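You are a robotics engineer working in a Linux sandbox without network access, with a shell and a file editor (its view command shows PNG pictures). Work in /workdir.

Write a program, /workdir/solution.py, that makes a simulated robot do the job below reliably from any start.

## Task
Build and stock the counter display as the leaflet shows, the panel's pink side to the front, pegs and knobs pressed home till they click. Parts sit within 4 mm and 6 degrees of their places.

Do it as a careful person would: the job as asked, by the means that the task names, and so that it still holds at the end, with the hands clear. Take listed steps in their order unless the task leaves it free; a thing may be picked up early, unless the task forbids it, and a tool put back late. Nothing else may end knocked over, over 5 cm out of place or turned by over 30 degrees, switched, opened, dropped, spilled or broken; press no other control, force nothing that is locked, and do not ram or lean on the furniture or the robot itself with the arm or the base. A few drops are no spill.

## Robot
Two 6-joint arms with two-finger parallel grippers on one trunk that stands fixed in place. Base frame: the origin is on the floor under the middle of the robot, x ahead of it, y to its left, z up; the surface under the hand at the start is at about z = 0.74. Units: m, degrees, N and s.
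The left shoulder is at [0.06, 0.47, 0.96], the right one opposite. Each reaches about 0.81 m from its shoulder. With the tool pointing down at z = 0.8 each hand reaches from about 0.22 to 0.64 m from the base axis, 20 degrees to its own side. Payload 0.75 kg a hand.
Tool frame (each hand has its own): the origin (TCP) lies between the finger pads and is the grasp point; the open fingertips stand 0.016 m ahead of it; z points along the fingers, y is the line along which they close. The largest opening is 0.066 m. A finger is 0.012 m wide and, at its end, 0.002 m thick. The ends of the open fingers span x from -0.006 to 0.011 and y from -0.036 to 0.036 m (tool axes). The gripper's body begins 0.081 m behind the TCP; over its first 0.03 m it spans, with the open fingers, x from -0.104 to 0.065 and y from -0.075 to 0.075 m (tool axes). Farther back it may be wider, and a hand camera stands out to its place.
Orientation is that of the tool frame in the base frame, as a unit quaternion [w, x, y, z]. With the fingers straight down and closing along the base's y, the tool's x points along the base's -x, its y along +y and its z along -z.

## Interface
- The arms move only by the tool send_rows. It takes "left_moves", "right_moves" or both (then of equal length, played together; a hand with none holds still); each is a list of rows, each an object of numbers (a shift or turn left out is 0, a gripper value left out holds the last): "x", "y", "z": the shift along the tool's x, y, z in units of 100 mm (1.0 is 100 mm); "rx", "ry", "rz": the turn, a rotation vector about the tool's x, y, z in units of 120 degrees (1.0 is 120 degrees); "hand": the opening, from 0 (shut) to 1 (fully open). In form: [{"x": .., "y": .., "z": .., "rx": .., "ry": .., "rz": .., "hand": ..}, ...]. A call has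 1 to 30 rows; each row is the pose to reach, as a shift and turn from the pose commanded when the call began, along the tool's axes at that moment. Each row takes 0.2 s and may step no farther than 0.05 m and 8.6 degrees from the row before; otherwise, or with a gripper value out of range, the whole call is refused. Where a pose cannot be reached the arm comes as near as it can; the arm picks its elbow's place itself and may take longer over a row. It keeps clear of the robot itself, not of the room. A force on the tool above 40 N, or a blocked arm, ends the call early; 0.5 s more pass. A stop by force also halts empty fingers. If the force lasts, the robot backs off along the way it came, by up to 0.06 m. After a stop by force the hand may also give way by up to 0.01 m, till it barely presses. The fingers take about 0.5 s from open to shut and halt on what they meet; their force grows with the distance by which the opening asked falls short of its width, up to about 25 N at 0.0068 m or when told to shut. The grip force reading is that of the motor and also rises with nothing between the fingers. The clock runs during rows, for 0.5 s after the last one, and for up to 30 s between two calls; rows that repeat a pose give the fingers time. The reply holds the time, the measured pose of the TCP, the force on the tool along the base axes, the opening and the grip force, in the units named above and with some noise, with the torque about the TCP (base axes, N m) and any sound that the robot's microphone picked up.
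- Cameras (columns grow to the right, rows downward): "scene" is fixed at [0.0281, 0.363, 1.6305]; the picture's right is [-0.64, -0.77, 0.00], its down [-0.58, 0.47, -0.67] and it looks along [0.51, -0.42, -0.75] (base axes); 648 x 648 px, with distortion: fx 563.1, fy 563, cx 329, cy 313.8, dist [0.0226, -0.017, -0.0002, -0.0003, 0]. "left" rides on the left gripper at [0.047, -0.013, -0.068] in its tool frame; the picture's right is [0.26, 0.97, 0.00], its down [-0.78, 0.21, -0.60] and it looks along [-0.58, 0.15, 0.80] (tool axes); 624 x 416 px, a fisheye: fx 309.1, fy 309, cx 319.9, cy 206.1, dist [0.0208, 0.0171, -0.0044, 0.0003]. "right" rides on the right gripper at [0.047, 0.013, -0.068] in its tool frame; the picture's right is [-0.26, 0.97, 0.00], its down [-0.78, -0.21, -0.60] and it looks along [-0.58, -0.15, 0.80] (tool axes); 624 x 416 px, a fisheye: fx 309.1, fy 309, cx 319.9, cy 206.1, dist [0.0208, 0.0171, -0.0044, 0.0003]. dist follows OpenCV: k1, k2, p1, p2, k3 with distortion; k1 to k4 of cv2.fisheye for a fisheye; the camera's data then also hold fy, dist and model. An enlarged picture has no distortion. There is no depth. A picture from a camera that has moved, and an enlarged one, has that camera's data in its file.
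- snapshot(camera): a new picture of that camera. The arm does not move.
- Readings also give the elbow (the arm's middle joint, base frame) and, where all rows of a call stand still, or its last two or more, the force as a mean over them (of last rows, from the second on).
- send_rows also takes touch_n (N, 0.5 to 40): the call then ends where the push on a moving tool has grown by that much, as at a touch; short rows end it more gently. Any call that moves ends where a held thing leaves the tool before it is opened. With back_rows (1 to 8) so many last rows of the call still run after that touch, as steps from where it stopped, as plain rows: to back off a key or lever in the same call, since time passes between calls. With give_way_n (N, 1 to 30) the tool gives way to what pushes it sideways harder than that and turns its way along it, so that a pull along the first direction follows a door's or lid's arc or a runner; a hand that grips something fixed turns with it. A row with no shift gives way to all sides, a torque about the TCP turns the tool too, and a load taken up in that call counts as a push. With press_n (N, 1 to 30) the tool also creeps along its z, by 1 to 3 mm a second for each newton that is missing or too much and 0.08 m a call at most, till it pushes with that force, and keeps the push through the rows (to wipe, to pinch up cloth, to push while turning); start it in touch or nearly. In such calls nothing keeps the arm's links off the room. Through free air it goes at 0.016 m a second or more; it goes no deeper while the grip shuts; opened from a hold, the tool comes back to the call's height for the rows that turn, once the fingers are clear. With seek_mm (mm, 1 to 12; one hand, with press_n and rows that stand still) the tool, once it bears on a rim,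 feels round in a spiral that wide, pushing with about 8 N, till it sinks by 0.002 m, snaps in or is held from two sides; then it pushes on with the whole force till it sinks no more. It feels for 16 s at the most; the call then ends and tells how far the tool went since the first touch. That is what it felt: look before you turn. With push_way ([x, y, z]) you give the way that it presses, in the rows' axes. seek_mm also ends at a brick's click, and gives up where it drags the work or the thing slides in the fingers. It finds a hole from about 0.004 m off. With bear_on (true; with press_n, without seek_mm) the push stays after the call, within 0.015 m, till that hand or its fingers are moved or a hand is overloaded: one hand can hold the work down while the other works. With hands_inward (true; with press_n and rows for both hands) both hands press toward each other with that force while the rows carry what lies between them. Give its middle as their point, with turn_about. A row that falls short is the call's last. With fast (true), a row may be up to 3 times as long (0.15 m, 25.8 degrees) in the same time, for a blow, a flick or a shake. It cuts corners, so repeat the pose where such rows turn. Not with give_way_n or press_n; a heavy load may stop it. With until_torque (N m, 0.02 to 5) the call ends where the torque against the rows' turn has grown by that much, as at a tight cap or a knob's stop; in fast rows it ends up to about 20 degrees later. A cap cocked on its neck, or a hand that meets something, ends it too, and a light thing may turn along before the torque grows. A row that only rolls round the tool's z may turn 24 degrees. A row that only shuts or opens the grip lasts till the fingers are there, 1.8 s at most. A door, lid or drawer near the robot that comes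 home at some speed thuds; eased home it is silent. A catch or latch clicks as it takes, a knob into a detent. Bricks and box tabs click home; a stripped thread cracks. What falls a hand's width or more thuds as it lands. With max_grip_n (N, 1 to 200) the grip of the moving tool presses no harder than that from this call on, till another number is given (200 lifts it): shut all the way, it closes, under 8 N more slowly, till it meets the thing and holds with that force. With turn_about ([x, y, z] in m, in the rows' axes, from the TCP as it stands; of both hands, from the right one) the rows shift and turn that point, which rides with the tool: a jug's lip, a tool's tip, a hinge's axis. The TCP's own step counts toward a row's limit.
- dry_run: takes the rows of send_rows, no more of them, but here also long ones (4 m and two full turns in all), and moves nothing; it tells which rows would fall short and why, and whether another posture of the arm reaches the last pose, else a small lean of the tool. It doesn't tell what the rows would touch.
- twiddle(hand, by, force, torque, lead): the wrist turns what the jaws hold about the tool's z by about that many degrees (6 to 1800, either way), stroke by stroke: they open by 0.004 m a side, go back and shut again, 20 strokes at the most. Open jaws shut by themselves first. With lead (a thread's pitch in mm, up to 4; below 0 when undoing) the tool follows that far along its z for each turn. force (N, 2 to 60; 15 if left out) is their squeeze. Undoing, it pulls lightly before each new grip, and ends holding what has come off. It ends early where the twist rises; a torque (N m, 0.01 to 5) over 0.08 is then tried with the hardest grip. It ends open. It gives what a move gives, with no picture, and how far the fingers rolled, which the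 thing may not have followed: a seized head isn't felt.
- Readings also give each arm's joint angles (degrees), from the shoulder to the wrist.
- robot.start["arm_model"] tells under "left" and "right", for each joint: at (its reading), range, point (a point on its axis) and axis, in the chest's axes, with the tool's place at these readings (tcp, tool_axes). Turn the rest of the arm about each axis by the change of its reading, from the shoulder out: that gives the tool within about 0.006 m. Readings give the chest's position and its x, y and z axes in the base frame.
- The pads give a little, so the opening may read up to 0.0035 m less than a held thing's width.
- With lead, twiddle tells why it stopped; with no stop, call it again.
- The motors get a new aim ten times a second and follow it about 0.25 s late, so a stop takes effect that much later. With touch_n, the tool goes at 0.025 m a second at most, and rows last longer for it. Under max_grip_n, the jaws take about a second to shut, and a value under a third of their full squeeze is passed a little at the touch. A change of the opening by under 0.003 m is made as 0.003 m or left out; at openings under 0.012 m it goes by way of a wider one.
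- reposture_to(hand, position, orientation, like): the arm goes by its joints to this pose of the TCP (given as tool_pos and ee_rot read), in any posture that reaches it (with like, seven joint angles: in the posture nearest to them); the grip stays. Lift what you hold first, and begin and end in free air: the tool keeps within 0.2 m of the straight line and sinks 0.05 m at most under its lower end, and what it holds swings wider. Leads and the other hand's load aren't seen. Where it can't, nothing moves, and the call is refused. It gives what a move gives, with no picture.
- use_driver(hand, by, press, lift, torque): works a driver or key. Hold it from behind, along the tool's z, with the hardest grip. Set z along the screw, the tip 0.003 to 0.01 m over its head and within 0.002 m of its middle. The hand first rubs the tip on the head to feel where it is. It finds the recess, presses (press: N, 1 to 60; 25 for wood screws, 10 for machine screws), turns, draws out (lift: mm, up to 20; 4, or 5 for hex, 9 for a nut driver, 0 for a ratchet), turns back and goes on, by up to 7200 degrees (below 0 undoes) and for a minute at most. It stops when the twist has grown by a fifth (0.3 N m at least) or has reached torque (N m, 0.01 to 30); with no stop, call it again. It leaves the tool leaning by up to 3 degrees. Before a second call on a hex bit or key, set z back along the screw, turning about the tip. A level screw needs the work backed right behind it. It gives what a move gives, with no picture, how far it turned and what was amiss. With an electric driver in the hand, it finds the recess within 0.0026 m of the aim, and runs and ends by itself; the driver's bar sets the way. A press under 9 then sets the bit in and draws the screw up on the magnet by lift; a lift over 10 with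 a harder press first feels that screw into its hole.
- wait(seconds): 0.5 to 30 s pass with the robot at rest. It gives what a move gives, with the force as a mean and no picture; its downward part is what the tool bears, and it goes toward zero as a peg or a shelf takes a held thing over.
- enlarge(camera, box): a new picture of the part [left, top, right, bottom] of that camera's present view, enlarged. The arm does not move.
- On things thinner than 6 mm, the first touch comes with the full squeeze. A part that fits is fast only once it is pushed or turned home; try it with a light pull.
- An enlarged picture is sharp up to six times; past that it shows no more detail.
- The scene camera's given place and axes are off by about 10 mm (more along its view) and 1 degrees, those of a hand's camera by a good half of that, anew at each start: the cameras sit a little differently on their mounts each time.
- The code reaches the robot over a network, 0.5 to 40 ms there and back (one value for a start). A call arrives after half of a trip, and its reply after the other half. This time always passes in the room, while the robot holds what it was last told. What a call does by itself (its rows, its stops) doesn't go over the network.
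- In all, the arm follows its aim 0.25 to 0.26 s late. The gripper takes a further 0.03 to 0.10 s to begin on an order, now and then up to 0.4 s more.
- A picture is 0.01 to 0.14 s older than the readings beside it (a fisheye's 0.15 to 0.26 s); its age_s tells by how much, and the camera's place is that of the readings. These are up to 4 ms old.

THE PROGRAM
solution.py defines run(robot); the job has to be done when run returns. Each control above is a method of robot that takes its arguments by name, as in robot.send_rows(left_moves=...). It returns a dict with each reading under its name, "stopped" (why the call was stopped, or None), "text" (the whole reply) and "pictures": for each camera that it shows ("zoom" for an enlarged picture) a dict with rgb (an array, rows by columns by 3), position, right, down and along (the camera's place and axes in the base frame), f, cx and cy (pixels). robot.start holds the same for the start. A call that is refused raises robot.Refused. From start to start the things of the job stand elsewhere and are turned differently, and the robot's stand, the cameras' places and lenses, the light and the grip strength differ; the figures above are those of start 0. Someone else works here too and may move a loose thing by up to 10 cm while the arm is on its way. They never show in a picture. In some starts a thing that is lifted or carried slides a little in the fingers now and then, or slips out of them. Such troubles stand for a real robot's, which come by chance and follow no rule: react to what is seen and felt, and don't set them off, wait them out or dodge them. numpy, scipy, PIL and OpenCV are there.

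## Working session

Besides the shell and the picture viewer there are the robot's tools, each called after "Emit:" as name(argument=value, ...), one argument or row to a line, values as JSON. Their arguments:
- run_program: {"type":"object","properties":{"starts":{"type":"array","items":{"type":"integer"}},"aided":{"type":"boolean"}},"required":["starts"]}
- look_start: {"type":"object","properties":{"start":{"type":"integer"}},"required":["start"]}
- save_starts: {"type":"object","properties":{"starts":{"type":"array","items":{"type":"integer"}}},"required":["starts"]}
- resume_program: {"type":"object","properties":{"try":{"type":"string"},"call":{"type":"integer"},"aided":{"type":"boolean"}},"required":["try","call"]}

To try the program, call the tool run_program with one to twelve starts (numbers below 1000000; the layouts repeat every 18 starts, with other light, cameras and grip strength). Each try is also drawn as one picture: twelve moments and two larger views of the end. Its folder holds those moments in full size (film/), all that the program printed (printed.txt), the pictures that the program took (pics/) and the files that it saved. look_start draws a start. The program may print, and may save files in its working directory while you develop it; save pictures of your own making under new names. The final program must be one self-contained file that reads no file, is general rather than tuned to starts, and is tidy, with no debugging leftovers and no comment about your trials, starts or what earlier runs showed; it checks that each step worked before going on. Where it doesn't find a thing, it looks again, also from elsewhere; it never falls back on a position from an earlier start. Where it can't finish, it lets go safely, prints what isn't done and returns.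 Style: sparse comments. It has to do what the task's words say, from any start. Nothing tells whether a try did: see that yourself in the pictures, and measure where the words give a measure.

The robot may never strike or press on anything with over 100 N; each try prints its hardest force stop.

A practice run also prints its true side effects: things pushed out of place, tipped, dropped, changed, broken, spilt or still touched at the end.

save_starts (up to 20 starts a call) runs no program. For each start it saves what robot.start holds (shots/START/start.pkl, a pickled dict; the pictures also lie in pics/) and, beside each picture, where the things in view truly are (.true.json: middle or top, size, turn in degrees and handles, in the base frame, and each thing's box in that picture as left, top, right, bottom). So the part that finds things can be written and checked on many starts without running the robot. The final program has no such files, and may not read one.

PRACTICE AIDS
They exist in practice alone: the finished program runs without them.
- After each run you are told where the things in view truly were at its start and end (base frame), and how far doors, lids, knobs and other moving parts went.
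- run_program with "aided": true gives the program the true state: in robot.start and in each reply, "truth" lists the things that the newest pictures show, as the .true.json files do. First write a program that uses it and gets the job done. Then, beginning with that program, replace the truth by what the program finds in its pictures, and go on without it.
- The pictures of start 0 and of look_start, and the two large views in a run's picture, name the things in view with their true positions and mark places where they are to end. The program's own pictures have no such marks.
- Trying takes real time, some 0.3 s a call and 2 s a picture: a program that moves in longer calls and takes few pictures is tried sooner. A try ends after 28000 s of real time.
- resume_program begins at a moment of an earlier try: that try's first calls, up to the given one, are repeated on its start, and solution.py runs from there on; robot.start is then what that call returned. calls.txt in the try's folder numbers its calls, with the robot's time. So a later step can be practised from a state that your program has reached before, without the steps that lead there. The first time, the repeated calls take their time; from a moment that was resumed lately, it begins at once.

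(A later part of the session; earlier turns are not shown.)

```bash
cd /workdir; cat src/12_build.py; cat dev/x_draw.py
```

```text
# ---------------------------------------------------------------- building the display

SLOT_DEPTH, SLOT_SWING = 0.014, 0.8 * DEG / MM
TRIES = 8


def post_grasps():
    """Grasps from either side of a post, and a bonus for low ones across the plain faces."""
    height, tilt = grid(np.arange(-150, -9, 20), np.arange(-70, 71, 10) * DEG).T
    grasps, bonus = [], []
    for closing, along, lead, toll in ((Y, X, 3, 0), (X, Y, 7, 0.3)):
        ways = np.outer(np.sin(tilt), along) - np.outer(np.cos(tilt), Z)
        points = 3.85 * X + np.outer(height, Z) + np.outer(lead * np.sign(tilt), along)
        grasps.append(pinches(points * MM, closing, ways))
        bonus.append(np.tile(-4 * MM * height - toll, 2))
    return np.concatenate(grasps), np.concatenate(bonus)


def sheet_grasps(places, depth, most):
    """Pinches on a sheet's top edge. Where the sheet is too far away, the fingers are turned about that edge, and it
    swings in line with them as it leaves its rack. Gives the grasps before and after that, and their bonus."""
    u, tilt, swing = grid(places, np.arange(-44, 45, 4) * DEG, np.arange(0, most + 1, 1.5) * DEG).T
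    held = pinches((np.outer(u, X) - depth * Z) * MM, Y, np.outer(np.sin(tilt), X) - np.outer(np.cos(tilt), Z))
    lowest = depth + 5 * abs(np.sin(tilt))
    pivots, wedge = pose((-2.5 * Y - np.outer(lowest, Z)) * MM), 5 * np.cos(swing) + lowest * np.sin(swing)
    swings = pivots @ pose(rotation=spin(0, swing)) @ inv(pivots) @ pose(np.outer(wedge / 2 - 2.5, MM * Y))
    return np.tile(swings, (2, 1, 1)) @ held, held, np.tile(-15 * swing - tilt ** 2 - 0.02 * abs(u), 2)


def footing(sheet, top):
    """The upright frame at the foot of a sheet, whose own frame lies at `top` from there."""
    return standing(*apply(sheet, -top[:3, 3]), bearing(sheet[:3, 0]))


def peg_grasps(lean):
    """Fingers across the middle of the rod, where they fit between the rails of its rack."""
    tilt, roll = grid(np.arange(-10, 31, 5) * DEG, np.arange(-16, 17, 8) * DEG).T
    ways = np.outer(np.sin(tilt), Z) - np.outer(np.cos(tilt), Y)
    grasps = pinches((np.outer(3.0 * np.tan(tilt), Z) - (0, 3.0, 23.4)) * MM, X, ways)
    return pose(rotation=spin(2, np.tile(roll, 2))) @ grasps, np.tile(-3 * (tilt - lean) ** 2 - 4 * roll ** 2, 2)


def brace_poses(u):
    """Shut fingertips against the panel's back near a hole, and a bonus for those nearest to it."""
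    aside, lean, back, roll = grid((-48, -36, -24, -14, 0, 14, 24), np.arange(30, 81, 10) * DEG,
                                   np.arange(12, 50, 6) * DEG, np.arange(0, 360, 22.5) * DEG).T
    ways = np.cos(back)[:, None] * (np.outer(np.sin(lean), X) - np.outer(np.cos(lean), Z)) - np.outer(np.sin(back), Y)
    tips = np.outer(u + aside, X) + 2.5 * Y - np.outer(HOLE_DROP + 13 * (aside == 0), Z)
    poses = frame(tips * MM, ways, Y) @ pose(rotation=spin(2, roll)) @ pose(-TIP)
    fingers = np.vstack([FINGER, FINGER * [1, -1, 1, 1]])
    pierced = panel_shape().box((u - 5, u + 5), (0, 5.5), (-HOLE_DROP - 5, 5 - HOLE_DROP))
    sunk = fingers[:, 3] - pierced.distance(apply(poses, fingers[:, :3]))
    at_tip = sunk[:, fingers[:, 2] > 0.01].max(1)
    fair = sunk.max(1) < at_tip + 0.0003
    return shifted(poses, np.outer(at_tip, Y))[fair], -0.012 * abs(aside[fair])


def card_grasps():
    """Pinches on a card's faces, beside its hole."""
    side, tilt = grid((-1, 1), np.arange(-10, 56, 5) * DEG).T
    ways = -np.outer(side * np.sin(tilt), X) - np.outer(np.cos(tilt), Z)
    return pinches((np.outer(side, 16 * X) + 3 * Z) * MM, Y, ways), np.tile(-tilt ** 2, 2)


def round_hold(part):
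    """The grasps by which a tub or a knob can be put in its place, the opening for them, and its thickness."""
    return (round_grasps(-18, 0, 50), *TUB[:2]) if part.kind == "tub" else (round_grasps(-1.5, 4, 100), *KNOB[:2])


def from_height(height, toward=np.zeros(3)):
    """Rates the directions to a camera by their rise, and by how they agree with another one."""
    return lambda ways: ways @ toward - 6 * (ways[:, 2] - height) ** 2


class Builder(Fitter):
    """The steps of the leaflet."""

    def take_stock(self):
        self.survey()
        self.tell_ends(self.pegs, (0, 0, -23), Y, PEG_DOUBT)
        self.tell_ends(self.posts, (TENON_X, 0, 0), Z, POST_DOUBT)
        for parts in (self.posts, self.pegs, self.knobs):
            parts.sort(key=lambda part: -part.position[1])
        for part in self.things:
            part.origin = part.pose

    def fit_of(self, part):
        """Where and how a part goes into the display."""
        if part in self.posts:
            side = (-1, 1)[self.posts.index(part)]
            seat = pose((side * (SOCKET_U + TENON_X), SOCKET_V, POST_HEIGHT), spin(2, np.pi * (side > 0)))
            return Fit(part, [self.base], seat, -Z, TENON_LENGTH, 3.5, (TENON_X, 0, -POST_HEIGHT - TENON_LENGTH))
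        if part in self.pegs:
            seat = frame((HOLES[self.pegs.index(part)], -2.5, -HOLE_DROP), Y, Z)
            return Fit(part, [self.panel], seat, Y, STUB, -2.5, (0, 0, STUB),
                       rolls=range(-60, 61, 15), sway=0.004, capture=0.0012)
        if part in self.cards:
            hosts = [self.panel, self.pegs[self.cards.index(part)]]
            return Hook(part, hosts, pose(-CARD_OUT * Y), Y, PEG_LENGTH - CARD_OUT, 9, (0, 0, 0), sway=0.002)
        if part in self.knobs:
            return Fit(part, [self.posts[self.knobs.index(part)]], pose(KNOB_FLAT * Z), -Z, DOWEL, 1.5,
                       (0, 0, -KNOB_FLAT), rolls=range(0, 360, 20), sway=0.001, capture=0.0032)
        if part in self.tubs:
            seat = pose((WELLS[self.tubs.index(part)], WELL_V, TUB_HEIGHT - WELL_DEPTH))
            return Fit(part, [self.base], seat, -Z, WELL_DEPTH, 4, (0, 0, -TUB_HEIGHT), rolls=range(0, 360, 20))
        bottom, height = (0, PANEL_HEIGHT) if part is self.panel else (PANEL_HEIGHT, HEADER_HEIGHT)
        return Grooves(part, [*self.posts, self.base], pose((0, 0, bottom + height - POST_HEIGHT)), -Z,
                       POST_HEIGHT - bottom, 4.5, (-136, 0, -height), (136, 0, -height), spare=0.012, capture=0.007)

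    def haunts(self, part):
        fit = self.fit_of(part)
        places = super().haunts(part) + [fit.home] * bool(norm(fit.home[:2, 3] - part.position[:2]) < 0.08)
        if part in (self.panel, self.header):
            top = pose(-fit.points[0, 2] * Z)
            places += [footing(part.origin, top) @ turn(lean * DEG * X) @ top for lean in (-6, 6)]
        return places

    def handy(self, part):
        """Whether a tub or a knob will be easy to take to its place when the display stands."""
        before, (grasps, opening, _) = self.belief.save(), round_hold(part)
        try:
            for other in (*self.posts, self.panel, *self.pegs, *self.cards, self.header):
                other.put(self.fit_of(other).home, variances(0, 0), self.base)
            with hidden([body for body in self.loose_parts() if body is not part]):
                self.choose(part, grasps, steepness(part, grasps), opening, 0.045 * Z, *self.fit_of(part).span(0.03),
                            least=-1.5 - part.pose[2, 2])
            return True
        except NoHold:
            return False
        finally:
            self.belief.restore(before)

    def make_ready(self):
        """Moves the tubs and knobs that would be hard to get at later."""
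        for part in self.loose_parts():
            for moves in range(4):
                self.orient(part)
                if moves and part.pose[2, 2] > 0.9 or self.handy(part):
                    break
                with contextlib.suppress(NoHold):
                    self.set_aside(part)

    def stand_post(self, post):
        fit = self.fit_of(post)
        arm = self.fetch(fit, *post_grasps(), 0.038, 0.023, 0.07, 0.054, level(2, 0.7, 0.5, 0.5))
        fit.spare = 0.012
        self.present(arm, fit, 0.05, from_height(0.5))
        self.enter(arm, fit, 0.8 * MM)
        self.drive(arm, fit, (1, 4, 8))
        self.leave(arm, fit)

    def draw_out(self, arm, foot, most):
        """Pulls a sheet up and along its slot. As the slot lets it lean further, the wrist draws its top back, so
        that it is nearly in line with the fingers when it comes free. The outstretched elbow stays as it is."""
        start, name = arm.tool.pose, arm.load.name
        swings = pose(TIP) @ turn(np.outer(np.arange(-30, 30, 0.1) * DEG, foot[:3, 0] @ start[:3, :3])) @ pose(-TIP)
        along = -0.9 * (start[:3, 2] @ foot[:3, 0]) * foot[:3, 0]
        upright, height, rise, lean, stalls = start, 0.0, 0.0, 0.0, 0
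        while stalls < 45:
            before, rise = rise, (apply(arm.tool.pose, TIP) - apply(upright, TIP))[2]
            if rise > (3.4 if arm.width < 0.0055 else 5) * SLOT_DEPTH:
                return
            if rise < before + 0.001 and height > rise + 0.008:
                lean, stalls = max(0, lean - DEG), stalls + 1
            else:
                lean = np.clip(SLOT_SWING * (rise - 0.004), lean, min(lean + 3.5 * DEG, most))
            height = min(height + (0.002 if rise < 1.3 * SLOT_DEPTH else 0.007), rise + 0.028)
            upright = foot @ turn(lean * X) @ inv(foot) @ start
            q = arm.solve(shifted(upright @ swings, rise * Z + min(rise + 0.002, SLOT_DEPTH) * along))[0]
            q = q[abs(q[:, 2] - arm.joints[2]).argmin()]
            way = np.sign(q - arm.joints) * (abs(q - arm.joints) > HARDLY)
            q[2], way[1:3] = arm.joints[2], (-1, -0.55)
            pull = 1.0 + 450 * (height - rise)
            self.send(arm, [arm.rest(q) + way * arm.play(q) + arm.give(q, pull * Z)])
            print("  > pull", round(pull, 1), round(lean / DEG, 1), fmt((apply(arm.tool.pose, TIP) - apply(start, TIP)) / MM), arm.width, fmt(arm.wrench[:3], 0))
            self.check_hold(arm)
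        self.line(arm, start, 0.006)
        self.release(arm)
        raise Trouble(f"the {name} did not come up")

    def take_sheet(self, sheet, fit):
        """Tips a sheet towards the robot if it leans away, pinches it and draws it out of its rack."""
        taken, held, bonus = sheet_grasps((-20, -10, 0, 10, 20), 11.5, 51)
        top, opening = pose(-fit.points[0, 2] * Z), 0.05
        rest, most = (3 * DEG, 11 * DEG) if sheet is self.panel else (1 * DEG, 0)
        for _ in range(3):
            foot = footing(sheet.pose, top)
            lean = min(offset(foot, sheet.pose)[3] + 0.008 / top[2, 3], rest)
            near, goal = (foot @ turn(angle * X) @ top for angle in (lean, rest))
            arm, grasp, k = self.choose_with_room(sheet, inv(sheet.pose) @ near @ taken, bonus, opening,
                                                  0.03 * Z - 0.2 * top[2, 3] * foot[:3, 1], *fit.span(0.04), held)
            self.approach(arm, sheet, grasp, opening, level(2, 0.5, 0.3, 0.5), None, 1.3 * MM)
            self.clasp(arm, sheet, grasp, 0.005, 0.025)
            if norm((goal - near)[:3, 3]) < 0.004:
                break
            self.line(arm, shifted(arm.tool.pose, (goal - near)[:3, 3]), 0.006)
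            self.release(arm)
            sheet.put(goal, variances((2, 1, 1), (3, 0.2, 0.5)), about=foot)
            if self.sight(arm.camera, sheet) < 0.5:
                raise Lost(sheet)
        else:
            raise Trouble(f"the {sheet.name} leans away")
        self.draw_out(arm, foot, most)
        sheet.local = inv(held[k])
        self.shake(arm, 2, 3)
        self.report(fit, "taken")

    def slide_sheet(self, sheet):
        fit = self.fit_of(sheet)
        if not (self.holder(sheet) or fit.engaged()):
            self.take_sheet(sheet, fit)
        _, grasps, bonus = sheet_grasps((-20, 0, 20), 11.5, 0)
        arm = self.fetch(fit, grasps, bonus, 0.02, 0.005, 0.05, 0.026, variances(1, 0.5))
        fit.spare *= 2.5
        self.present(arm, fit, 0.026, from_height(0.35, -self.base.pose[:3, 1]), 0.2, 0.3)
        self.enter(arm, fit, 1.0 * MM)
        self.drive(arm, fit, (1, 3, 6), 2 * MM)
        self.leave(arm, fit, 0.02)

    def right_panel(self):
        """Notes that the panel, left alone, stands upright again."""
        foot = self.base.pose @ pose(SOCKET_V * MM * Y)
        self.panel.put(foot @ pose(PANEL_HEIGHT * MM * Z), variances((1, 0.4, 0.2), (0.5, 0.1, 0.2)),
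                       self.base, foot)

    def best_brace(self, arm, poses, bonus):
        """Of the poses behind the panel, the one that suits an arm best, and its score."""
        tools = self.panel.pose @ poses
        hover = shifted(backed(tools, STAND_OFF), 0.008 * self.panel.pose[:3, 1])
        palms = self.panel.shape.distance(apply(poses, arm.palm[:, :3])) - arm.palm[:, 3]
        score = self.fitness(arm, np.stack([hover, tools], 1), 0, [self.panel, self.other(arm).load],
                             np.where(palms.min(1) > 0.012, bonus, -np.inf), 300, False)
        return poses[score.argmax()], score.max()

    def brace(self, arm, poses, bonus):
        """Sets the shut fingertips against the back of the panel."""
        grasp, score = self.best_brace(arm, poses, bonus)
        if np.isinf(score):
            raise NoWay("no way to hold against the peg")
        print("GRASP brace", fmt(apply(grasp, TIP) / MM), fmt(grasp[:3, 2], 2), round(score, 2))
        self.travel(arm, backed(self.panel.pose @ shifted(grasp, 0.008 * Y), STAND_OFF), hand=0)
        for distance in (STAND_OFF, 0.018):
            self.line(arm, backed(self.panel.pose @ shifted(grasp, 0.008 * Y), distance))
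            self.sight(arm.camera, self.panel)
        self.line(arm, self.panel.pose @ shifted(grasp, 0.006 * Y), 0.008)
        self.ease(arm, self.panel.pose @ shifted(grasp, 0.003 * Y))
        self.ease(arm, self.panel.pose @ grasp, 0.002, -2 * self.panel.pose[:3, 1], 0)
        print("  > braced", twist(offset(self.panel.pose @ grasp @ pose(TIP), arm.tool.pose @ pose(TIP))), fmt(arm.joints / DEG, 0))

    def plant_peg(self, peg):
        fit, u = self.fit_of(peg), HOLES[self.pegs.index(peg)]
        grasps = peg_grasps((22 if u == HOLES[-1] else 10) * DEG)
        arm = self.fetch(fit, *grasps, 0.024, 0.010, 0.03, 0.02, variances((1.5, 0.7, 2.5), (0.7, 2, 0)), 0.04,
                         np.outer((1.2, -1.2, 2.4, -2.4), MM * Z))
        other, braces, now, scores = self.other(arm), brace_poses(u), arm.joints, []
        for arm.joints in arm.solve(fit.span(0)[0] @ inv(peg.local))[0]:
            scores.append(self.best_brace(other, *braces)[1])
        arm.joints = now
        self.present(arm, fit, 0.02, from_height(0.25, self.base.pose[:3, :3] @ (-2, -2, 0)), bonus=np.array(scores))
        self.enter(arm, fit, 0.6 * MM)
        self.brace(other, *braces)
        leads = [fit.frame()[:3, :3] @ (1.4 * MM * way) for way in (0 * X, X, -X, Z, -Z)]
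        while not self.press(arm, fit, 22, other) and leads:
            self.peck(arm, fit, leads.pop(0), 0.5 * MM, fit.sway)
        self.line(other, backed(shifted(other.tool.pose, 0.008 * fit.forward), STAND_OFF))
        self.right_panel()
        if not fit.clicked:
            raise Trouble("the peg does not click")
        self.leave(arm, fit, eyes=[arm, other])

    def hang_card(self, card):
        fit = self.fit_of(card)
        arm = self.fetch(fit, *card_grasps(), 0.017, 0.002, 0.035, 0.02, level(1.5, 2, 2, 0.5), 0.05)
        self.present(arm, fit, 0.02, from_height(0.25, self.base.pose[:3, :3] @ (-1.5, -2.5, 0)))
        self.enter(arm, fit, 0.9 * MM)
        for _ in range(5):
            self.ease(arm, fit.tool(-fit.depth))
            self.disturb(arm, fit, 0.4, 0.7)
            self.compare(arm, fit, 0.05)
            if abs(fit.short()) < 1.0 * MM:
                break
        fit.seat[2, 3] -= CARD_SAG * MM
        self.ease(arm, fit.tool(-fit.depth))
        self.right_panel()
        self.leave(arm, fit, 0.012)

    def fetch_round(self, fit):
        """Takes a tub or a knob up, first turning it over if no grasp suits both it and its place."""
        part, (grasps, opening, thickness) = fit.part, round_hold(fit.part)
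        for _ in range(4):
            self.orient(part)
            with contextlib.suppress(NoHold):
                bonus = steepness(part, grasps)
                return self.fetch(fit, grasps, bonus, opening, thickness, 0.045, 0.03, variances(2, 0), 0.04)
            self.set_aside(part)
        raise Trouble(f"the {part.name} can't be brought the right way up")

    def cap_post(self, knob):
        fit = self.fit_of(knob)
        arm = self.fetch_round(fit)
        self.present(arm, fit, 0.02, from_height(0.1), 0.12, 0.24)
        self.enter(arm, fit, 0.8 * MM)
        self.press(arm, fit, 30)
        if not fit.clicked:
            raise Trouble("the knob does not click")
        self.leave(arm, fit)

    def place_tub(self, tub):
        fit = self.fit_of(tub)
        arm = self.fetch_round(fit)
        self.present(arm, fit, 0.02, from_height(0.5, -self.base.pose[:3, 1]), 0.14, 0.28)
        self.enter(arm, fit, 0.9 * MM)
        self.drive(arm, fit, (1, 3), 3 * MM)
        self.leave(arm, fit)

    def mount(self, method, part):
        """Does a part's step, unless the part slipped away at it and has been found at its place."""
        fit = self.fit_of(part)
        if fit.seated() and not self.holder(part) and part not in self.pegs + self.knobs:
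            fit.note(fit.home)
        else:
            method(part)

    def steps(self):
        """Each step's name and method. A part is named by its list and number, since the first step sorts them."""
        def on(method, parts, k=0):
            return lambda: self.mount(method, parts[k])

        return [("finding the parts", self.take_stock), ("placing the base", self.bring_base),
                ("making ready", self.make_ready),
                ("right post", on(self.stand_post, self.posts, 1)), ("left post", on(self.stand_post, self.posts)),
                ("panel", on(self.slide_sheet, [self.panel])),
                *((f"peg {k + 1}", on(self.plant_peg, self.pegs, k)) for k in range(4)),
                *((card.name, on(self.hang_card, [card])) for card in self.cards),
                ("header", on(self.slide_sheet, [self.header])),
                ("left knob", on(self.cap_post, self.knobs)), ("right knob", on(self.cap_post, self.knobs, 1)),
                *((tub.name, on(self.place_tub, [tub])) for tub in self.tubs),
                ("last look", self.inspect), ("drawing back", self.withdraw)]

    def inspect(self):
        """Looks the finished display over from the front, and tells of any part that isn't at its place."""
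        middle, shares = apply(self.base.pose, (0, 0.02, 0.09)), {}
        for arm in self.arms:
            self.park(self.other(arm))
            side = unit(self.base.pose[:3, :3] @ (-0.5 * arm.sign, -1, 0.9))
            self.travel(arm, self.vantage(arm, middle, lambda ways: 6 * ways @ side, 0.24, 0.34), hand=OPENING)
            for shot in (self.shoot(arm.camera), self.shoot(arm.camera, middle + 0.07 * arm.sign * Y, 0.11)):
                for part in (self.base, *self.mounted()):
                    if found := self.study(shot, part, 0.4):
                        shares[part] = max(shares.get(part, 0), found[0])
        print("  > last", [round(share, 2) for share in shares.values()])
        for part, share in shares.items():
            if share < 0.4:
                print(f"the {part.name} is not seen at its place")

    def withdraw(self):
        for arm in self.arms:
            self.park(arm)

    def recover(self, regrasp):
        """Draws the load out of any fit, finds what is lost, and brings the base back if it has been moved."""
        for arm in self.arms:
            with contextlib.suppress(Lost):
                self.check_hold(arm)
            if arm.load and arm.way_out is not None:
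                self.line(arm, arm.way_out, 0.006)
            arm.way_out = None
            if regrasp and arm.load and arm.load.kind in ("peg", "knob", "tub"):
                self.lay_down(arm)
        for body in self.things:
            if body.lost and body.origin is not None:
                self.search(body)
        if self.base_brought and not self.base_placed(1.3):
            self.withdraw()
            with contextlib.suppress(NoHold):
                self.bring_base()

    def persist(self, step):
        """Does a step, and sets things right and tries again where it goes wrong."""
        self.daring = 0
        for attempt in range(TRIES):
            try:
                if attempt:
                    self.recover(attempt % 3 == 0)
                return step()
            except (Trouble, self.robot.Refused) as trouble:
                print(trouble)
                self.daring = min(self.daring + isinstance(trouble, NoWay), 4)
                if isinstance(trouble, NoHold) and attempt % 3 == 1:
                    trouble.body.lost = True
        raise Trouble(f"given up after {TRIES} tries")

    def let_go(self):
        """Puts down what the hands hold, and draws them back."""
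        self.daring = 2
        for arm in self.arms:
            with contextlib.suppress(Trouble, self.robot.Refused):
                if arm.load and arm.way_out is not None:
                    self.line(arm, arm.way_out, 0.006)
                if arm.load:
                    self.lay_down(arm)
        for arm in self.arms:
            with contextlib.suppress(Trouble, self.robot.Refused):
                if arm.load:
                    self.release(arm)
                self.park(arm)


def run(robot):
    builder = Builder(robot)
    steps = builder.steps()
    for done, (_, step) in enumerate(steps):
        try:
            builder.persist(step)
        except Trouble as trouble:
            builder.let_go()
            print(f"Stopped ({trouble}). Not done:", ", ".join(name for name, _ in steps[done:]))
            return
    print("All steps of the leaflet are done.")
import sys,os,re; sys.path.insert(0,'/workdir/dev')
from harness import *
_sg=lib.sheet_grasps
def sg(*a):
    t,h,b=_sg(*a);return t,h,b-3*(abs(h[:,0,2])>0.6)
lib.sheet_grasps=sg
def run(robot):
    k=int(re.search(r'start(\d+)',os.getcwd()).group(1))
    class B(Builder):
        spoiled=k%2==0
        def draw_out(self,arm,*a):
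            if self.spoiled and arm.load.name=='panel':
                self.spoiled=False
                part=arm.load;p0=part.pose;self.grip(arm,.03);arm.load=None;part.attach(None)
                q=arm.solve(shifted(arm.tool.pose@turn(np.array([0,0,0.])),0.012*X))[0]
                up=pose(apply(arm.tool.pose,TIP))@turn(-9*DEG*Y)@pose(-apply(arm.tool.pose,TIP))@arm.tool.pose
                self.line(arm,shifted(up,np.array([.027,0,-.002])),.005)
                self.line(arm,backed(arm.tool.pose,.045))
                raise Lost(part)
            Builder.draw_out(self,arm,*a)
    w=begin(robot,B);lib.TRIES=5
    def first():
        w.survey()
        for p in w.things: p.origin=p.pose
    def drop(sheet):
        def f():
            fit=w.fit_of(sheet);fit.span=lambda d:(None,None);fit.aside=lambda:np.zeros(3);fit.engaged=lambda:False
            w.take_sheet(sheet,fit)
            arm=w.holder(sheet)
            w.line(arm,shifted(arm.tool.pose,0.03*Z-0.02*X))
            w.travel(arm,aim((0.22,0.72,1.05),0,0))
            sheet.attach(None);arm.load=None;w.grip(arm,.05);sheet.known=False;sheet.origin=None;w.things.remove(sheet)
        return f
    print(steps(w,[('survey',first),('p',drop(w.panel)),('h',drop(w.header))]))
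```

```bash
cd /workdir; cat src/06_motion.py; diff src/06_motion.py src_077/06_motion.py
```

```text
# ---------------------------------------------------------------- moving

EFFORT = np.array([0.55, 0.5, 0.4, 0.2, 0.22, 0.14])  # metres of way that a radian of each joint counts for
HARDLY = np.array([0.02, 0.03, 0.04, 0.2, 0.08, 0.2]) * DEG
MARGIN = 0.022
STRETCHED = 46 * DEG
PLATFORM_X, PLATFORM_Z = 0.185, 0.84
PLATFORM = Solid(grid((-1, PLATFORM_X), (-1, 1), (0, PLATFORM_Z)))  # what the robot stands on


def eased(length):
    """Shares of a way that is `length` full steps long, slow at both ends."""
    steps = np.r_[0.5, np.ones(max(0, int(np.ceil(length - 1.45)))), 0.6, 0.27, 0.1]
    return np.cumsum(steps) / steps.sum()


def strides(poses, step, turn_step):
    """The length of each move between poses, in steps of the given sizes."""
    turns = norm(rotvec(np.swapaxes(poses[:-1, :3, :3], 1, 2) @ poses[1:, :3, :3]))
    return np.maximum(norm(np.diff(poses[:, :3, 3], axis=0)) / step, turns / turn_step)


class Mover:
    """Drives the arms and keeps them off what is known of the room."""

    daring = 0  # the margins shrink with it, once a step has found no way

    def __init__(self, robot):
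        self.robot = robot
        self.belief = Belief()
        self.left, self.right = self.arms = [Arm(self.belief, side, robot.start) for side in ("left", "right")]
        self.things, self.fixtures = [], []
        self.heard = ""

    def other(self, arm):
        return self.right if arm is self.left else self.left

    # ------------------------------------------------------------ clearance

    def obstacles(self, skip=()):
        return [(body.shape, body.pose) for body in self.things + self.fixtures if body.known and body not in skip]

    def gaps(self, centres, radii, skip=(), arm=None, most=0.05, floor=TABLE):
        """For each set of spheres, its smallest gap to the room and to the given arm."""
        points = centres.reshape(-1, 3)
        sizes = np.broadcast_to(radii, centres.shape[:-1]).ravel()
        x, _, z = points.T
        gap = np.minimum(np.minimum(z - floor, np.maximum(x - PLATFORM_X, z - PLATFORM_Z)) - sizes, most)

        def within(low, high):
            near = np.flatnonzero((z < high[2] + sizes + most) & (z > low[2] - sizes - most))
            reach = (sizes[near] + most)[:, None]
            return near[((points[near] > low - reach) & (points[near] < high + reach)).all(1)]

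        for shape, place in self.obstacles(skip):
            corners = apply(place, np.vstack([solid.corners for solid in shape.solids]))
            near = within(corners.min(0), corners.max(0))
            if len(near):
                gap[near] = np.minimum(gap[near], shape.distance(apply(inv(place), points[near])) - sizes[near])
        if arm:
            theirs, their_radii = arm.beads(arm.joints)
            for part in np.array_split(np.arange(len(theirs)), [5, 13]):
                reach = their_radii[part, None]
                near = within((theirs[part] - reach).min(0), (theirs[part] + reach).max(0))
                if len(near):
                    apart = (cdist(points[near], theirs[part]) - their_radii[part]).min(1)
                    gap[near] = np.minimum(gap[near], apart - sizes[near] - 0.008)
        return gap.reshape(centres.shape[:-1]).min(-1)

    def clearance(self, arm, q, width=None, load=None, skip=(), alone=False):
        centres, radii = arm.beads(q, width, load)
        return self.gaps(centres, radii, [*skip, arm.load], None if alone else self.other(arm))

    def route(self, arm, goal, width):
        """Corner points of a free way in joint space, if one is found."""
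        ends = np.array([arm.joints, goal])
        load = arm.load_beads()
        room = self.clearance(arm, ends, width, load)
        tools = arm.tool_at(ends)

        def reach(a, b):
            """How far the straight way from a to b is free."""
            q = np.linspace(a, b, int(norm((b - a) * EFFORT) / 0.012) + 2)
            gone = cdist(arm.tool_at(q)[:, :3, 3], tools[:, :3, 3])
            needed = np.minimum((room - 0.002 + gone / (4 + self.daring)).min(1), MARGIN - 0.003 * self.daring)
            free = (leeway(q) > min(0, leeway(ends).min() - 0.01)) & (self.clearance(arm, q, width, load) >= needed)
            return b if free.all() else q[max(0, int(0.8 * (free.argmin() - 1)))]

        def grow(tree, towards):
            nearest = tree[norm((np.array([way[-1] for way in tree]) - towards) * EFFORT).argmin()]
            tree.append(nearest + [reach(nearest[-1], towards)])
            return tree[-1]

        def length(way):
            return norm(np.diff(way, axis=0) * EFFORT).sum() + 0.05 * len(way)

        if reach(ends[0], goal) is goal:
            return [goal]
        trees, found = [[[ends[0]]], [[ends[1]]]], []
        for k in range(500):
            up, back, inward = RNG.uniform(0, (0.25, 0.1, 0.1)) * RNG.uniform(0.2, 1)
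            tool = tools[k % 2]
            aside = shifted(tool, up * Z - back * tool[:3, 2] + inward * unit((arm.shoulder - tool[:3, 3]) * [1, 1, 0]))
            drawn = ends[0] + RNG.uniform(0, 1, 6) * (ends[1] - ends[0]) + RNG.normal((0, -0.3, -0.1, 0, 0, 0), 0.3)
            first = grow(trees[k % 2], arm.solve(aside)[0] if k < 8 or k % 6 < 2 else drawn)
            second = grow(trees[1 - k % 2], first[-1])
            if second[-1] is first[-1]:
                found.append((first + second[-2::-1])[::1 - 2 * (k % 2)])
            if found and k > 16:
                break
        else:
            return None
        way = min(found, key=length)
        for _ in range(12 * len(way)):
            i, j = np.sort(RNG.choice(len(way) - 1, 2, replace=False)) if len(way) > 2 else (0, 0)
            a = way[i] + RNG.choice((0, 0, 0.5)) * (way[i + 1] - way[i])
            b = way[j] + RNG.choice((1, 1, 0.5)) * (way[j + 1] - way[j])
            corners = np.round(way[:i + 1] + [a, b] + way[j + 1:], 9)
            shorter = [corner for corner, _ in itertools.groupby(map(tuple, corners))]
            if length(shorter) < length(way) - 1e-6 and reach(a, b) is b:
                way = list(np.array(shorter))
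        return way[1:]

    # ------------------------------------------------------------ commands

    def take(self, reply):
        for arm in self.arms:
            before = arm.joints
            arm.read(reply)
            arm.wander(before)
        self.heard += reply["text"]

    def send(self, arm, commands, hand=None, **options):
        """Plays joint commands as rows. Returns whether they all ran."""
        poses = [arm.command]
        for goal in arm.flange(np.array(commands)):
            n = int(strides(np.array([poses[-1], goal]), 0.049, 8.4 * DEG)[0]) + 1
            poses += list(between(poses[-1], goal, np.arange(1, n + 1) / n))
        while len(poses) > 1:
            twists = np.array([offset(poses[0], goal) for goal in poses[1:31]])
            twists = twists[:np.argmax(np.r_[norm(twists[:, 3:]) > 160 * DEG, True])]
            rows = [dict(zip(("x", "y", "z", "rx", "ry", "rz"), map(float, np.r_[t[:3] * 10, t[3:] / (120 * DEG)])))
                    for t in twists]
            if hand is not None:
                rows[0]["hand"] = float(np.clip(hand / OPENING, 0, 1))
            reply = self.robot.send_rows(**{arm.side + "_moves": rows}, **options)
            self.take(reply)
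            poses = poses[len(rows):]
            arm.command, arm.calls = poses[0], arm.calls + 1
            if reply["stopped"] or "stopped in row" in reply["text"]:
                for either in self.arms:
                    either.command, either.calls = either.flange(either.rest(either.joints)), np.inf
                return False
            if "out of reach" in reply["text"]:
                arm.guess_command()
                return False
        return True

    def follow(self, arm, path, force=None, hand=None, rest=False):
        """Leads the joints along a path, ahead of their sag and friction."""
        path = np.array(path)
        start, way = arm.joints, np.zeros(6)
        commands = []
        forces = np.zeros((len(path), 1)) + (np.zeros(3) if force is None else force)
        for before, q, push in zip([start, *path], path, forces):
            way = np.where(abs(q - before) > 2e-5, np.sign(q - before), way)
            commands.append(arm.rest(q) + way * arm.play(q) + arm.give(q, push))
        done = self.send(arm, commands + commands[-1:] + [arm.rest(path[-1])] * rest, hand)
        if done and force is None:
            moved = abs(path[-1] - path[max(-len(path), -5)]) > 0.8 * DEG
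            arm.drift = arm.drift + 0.4 * moved * np.clip(path[-1] - arm.joints, -0.6 * DEG, 0.6 * DEG)
        return done

    def resume(self, arm):
        """Makes the commanded pose known again."""
        goal = arm.flange(arm.rest(arm.joints) - arm.drift)
        x, y, z, w = Rotation.from_matrix(goal[:3, :3]).as_quat()
        try:
            self.take(self.robot.reposture_to(hand=arm.side, position=goal[:3, 3].tolist(), orientation=[w, x, y, z],
                                              like=np.insert(arm.joints * arm.mirror / DEG, 2, 0).tolist()))
        except self.robot.Refused:
            return
        arm.command, arm.drift, arm.calls = goal, np.zeros(6), 0

    def draw_in(self, arm):
        """Bends an outstretched elbow. Friction feigns a great force there, unless shoulder and elbow move in turn."""
        bend = STRETCHED - arm.joints[2]
        steps = arm.joints + bend * np.array([[0, 0, 0, 0, 0, 0], [0, -0.7, 0, 0, 0, 0], [0, -0.7, 1, 0, 0, 0]])
        wrists = arm.chain(arm.true(steps))[0][:, 3]
        steps[1:, 3:] = arm.solve(shifted(arm.tool.pose, wrists[1:] - wrists[0]))[0][:, 3:]
        path = np.vstack([a + eased(bend / (3 * DEG))[:, None] * (b - a) for a, b in zip(steps, steps[1:])])
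        room = self.clearance(arm, np.vstack([arm.joints, path]), None, arm.load_beads())
        if leeway(path).min() > 0 and room.min() > min(room[0] - 0.002, MARGIN):
            self.follow(arm, path)

    def travel(self, arm, goal, hand=None, way_made=True):
        """Goes round the obstacles to a pose or to joint angles. Empty fingers narrow before it, or widen after it."""
        hand = arm.width if hand is None or arm.load else hand
        width = min(hand, arm.width)
        if np.ndim(goal) == 2:
            goal, slack = arm.solve(goal)
            if slack < -0.03 - 0.01 * self.daring:
                raise NoWay(f"out of the {arm.side} arm's reach")
        for _ in range(4):
            if arm.joints[2] < min(STRETCHED - 4 * DEG, goal[2] - 10 * DEG):
                self.draw_in(arm)
            if arm.calls > 15:
                self.resume(arm)
            way, path = self.route(arm, goal, width), [arm.joints]
            if not way and not self.other(arm).load and way_made:
                self.park(self.other(arm), False)
                way = self.route(arm, goal, width)
            if not way:
                raise NoWay(f"no free way for the {arm.side} arm")
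            for corner in way:
                poses = arm.flange(np.linspace(path[-1], corner, 20))
                length = max(19 * strides(poses, 0.043, 7.5 * DEG).max(), abs(corner - path[-1]).max() / (9 * DEG))
                path += list(path[-1] + eased(length)[:, None] * (corner - path[-1]))
            if self.follow(arm, path[1:], hand=hand if width < arm.width else None, rest=True):
                if hand > width + 0.003:
                    self.grip(arm, hand)
                return
            self.check_hold(arm)
            if arm.joints[2] > STRETCHED + 5 * DEG:
                break
        raise Trouble(f"the {arm.side} arm was stopped on its way")

    def line(self, arm, goal, step=0.012, force=None):
        """Moves the tool straight to a true pose, with a force behind it if one is given."""
        start = arm.tool.pose
        length = strides(np.array([start, goal]), step, min(step / 0.18, 7 * DEG))[0]
        path, slack = arm.solve(between(start, goal, eased(length)))
        if slack[-1] < -0.12:
            raise Trouble(f"out of the {arm.side} arm's reach")
        return self.follow(arm, path, force)

    def ease(self, arm, goal, step=0.003, force=np.zeros(3), learn=0.15):
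        """A short, exact move. Joints that hardly have to turn keep their command; the others' misses are noted."""
        start, q = arm.joints, arm.solve(goal)[0]
        way = np.sign(q - start) * (abs(q - start) > HARDLY)
        first, last = (np.where(way.astype(bool) | force.any(), arm.rest(k) + way * arm.play(k) + arm.give(k, force),
                                arm.refine(start, arm.command)) for k in (start, q))
        shares = eased(norm((goal - arm.tool.pose)[:3, 3]) / step)
        done = self.send(arm, first + shares[1:, None] * (last - first))
        miss = learn * abs(way) * np.clip(q - arm.joints, -0.5 * DEG, 0.5 * DEG)
        arm.drift, arm.stick = arm.drift + miss, np.clip(arm.stick + way * miss, -0.7 * FRICTION, FRICTION)
        return done

    def settle(self, arm, goal, point, tolerance, lean, tries, loose=None):
        """Corrects the tool till a point of it is where `goal` has it; along `loose` it matters less.
        Gives up where that makes things worse. Returns the distance that is left."""
        stretch, best = np.eye(3) - (0 if loose is None else 0.7 * np.outer(loose, loose)), np.inf
        for done in itertools.count():
            q, now = arm.joints, arm.tool.pose
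            miss, tilt = stretch @ (apply(goal, point) - apply(now, point)), rotvec(goal[:3, :3] @ now[:3, :3].T)
            best = min(best, norm(miss))
            if norm(miss) < tolerance and norm(tilt) < lean or done == tries or norm(miss) > 2 * best + 0.002:
                return norm(miss)
            slope = arm.jacobian(arm.true(q), apply(now, point) - arm.errors[12:])
            weight = 0.6 * tolerance / lean
            rows = np.vstack([stretch @ slope[:3], weight * slope[3:]])
            wish = np.r_[miss, weight * tilt * (norm(tilt) > 0.6 * lean)]
            step = np.linalg.solve(rows.T @ rows + np.diag([1e-5, 1e-3, 1e-5, 2e-3, 2e-3, 1e-4]), rows.T @ wish)
            step *= abs(step) * norm(rows.T) > 0.25 * tolerance
            held = arm.refine(q, arm.command) - arm.rest(q)
            edge = np.sign(step) * arm.play(q)
            held = np.where((edge - held) * step > 0, held + 0.85 * (edge - held), held)
            if not self.send(arm, [arm.rest(q) + held + step] * 2):
                return np.inf

    def grip(self, arm, width):
        self.send(arm, [arm.refine(arm.joints, arm.command)], width)

    def check_hold(self, arm):
        if arm.load and (arm.width < arm.held_width - 0.0035 or arm.width < 0.0003):
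            part, arm.load = arm.load, None
            part.attach(None)
            raise Lost(part)

    def relax(self, arm):
        """Takes the push off the tool."""
        self.send(arm, [arm.rest(arm.joints)] * 2)

    def park(self, arm, way_made=True):
        self.travel(arm, aim((0.27, 0.45 * arm.sign, 1.07), 0, 5 * DEG), way_made=way_made)
272,273c272,274
<     def grip(self, arm, width):
<         self.send(arm, [arm.refine(arm.joints, arm.command)], width)
---
>     def grip(self, arm, width, force=None):
>         options = {} if force is None else {"max_grip_n": force}
>         self.send(arm, [arm.refine(arm.joints, arm.command)], width, **options)
```

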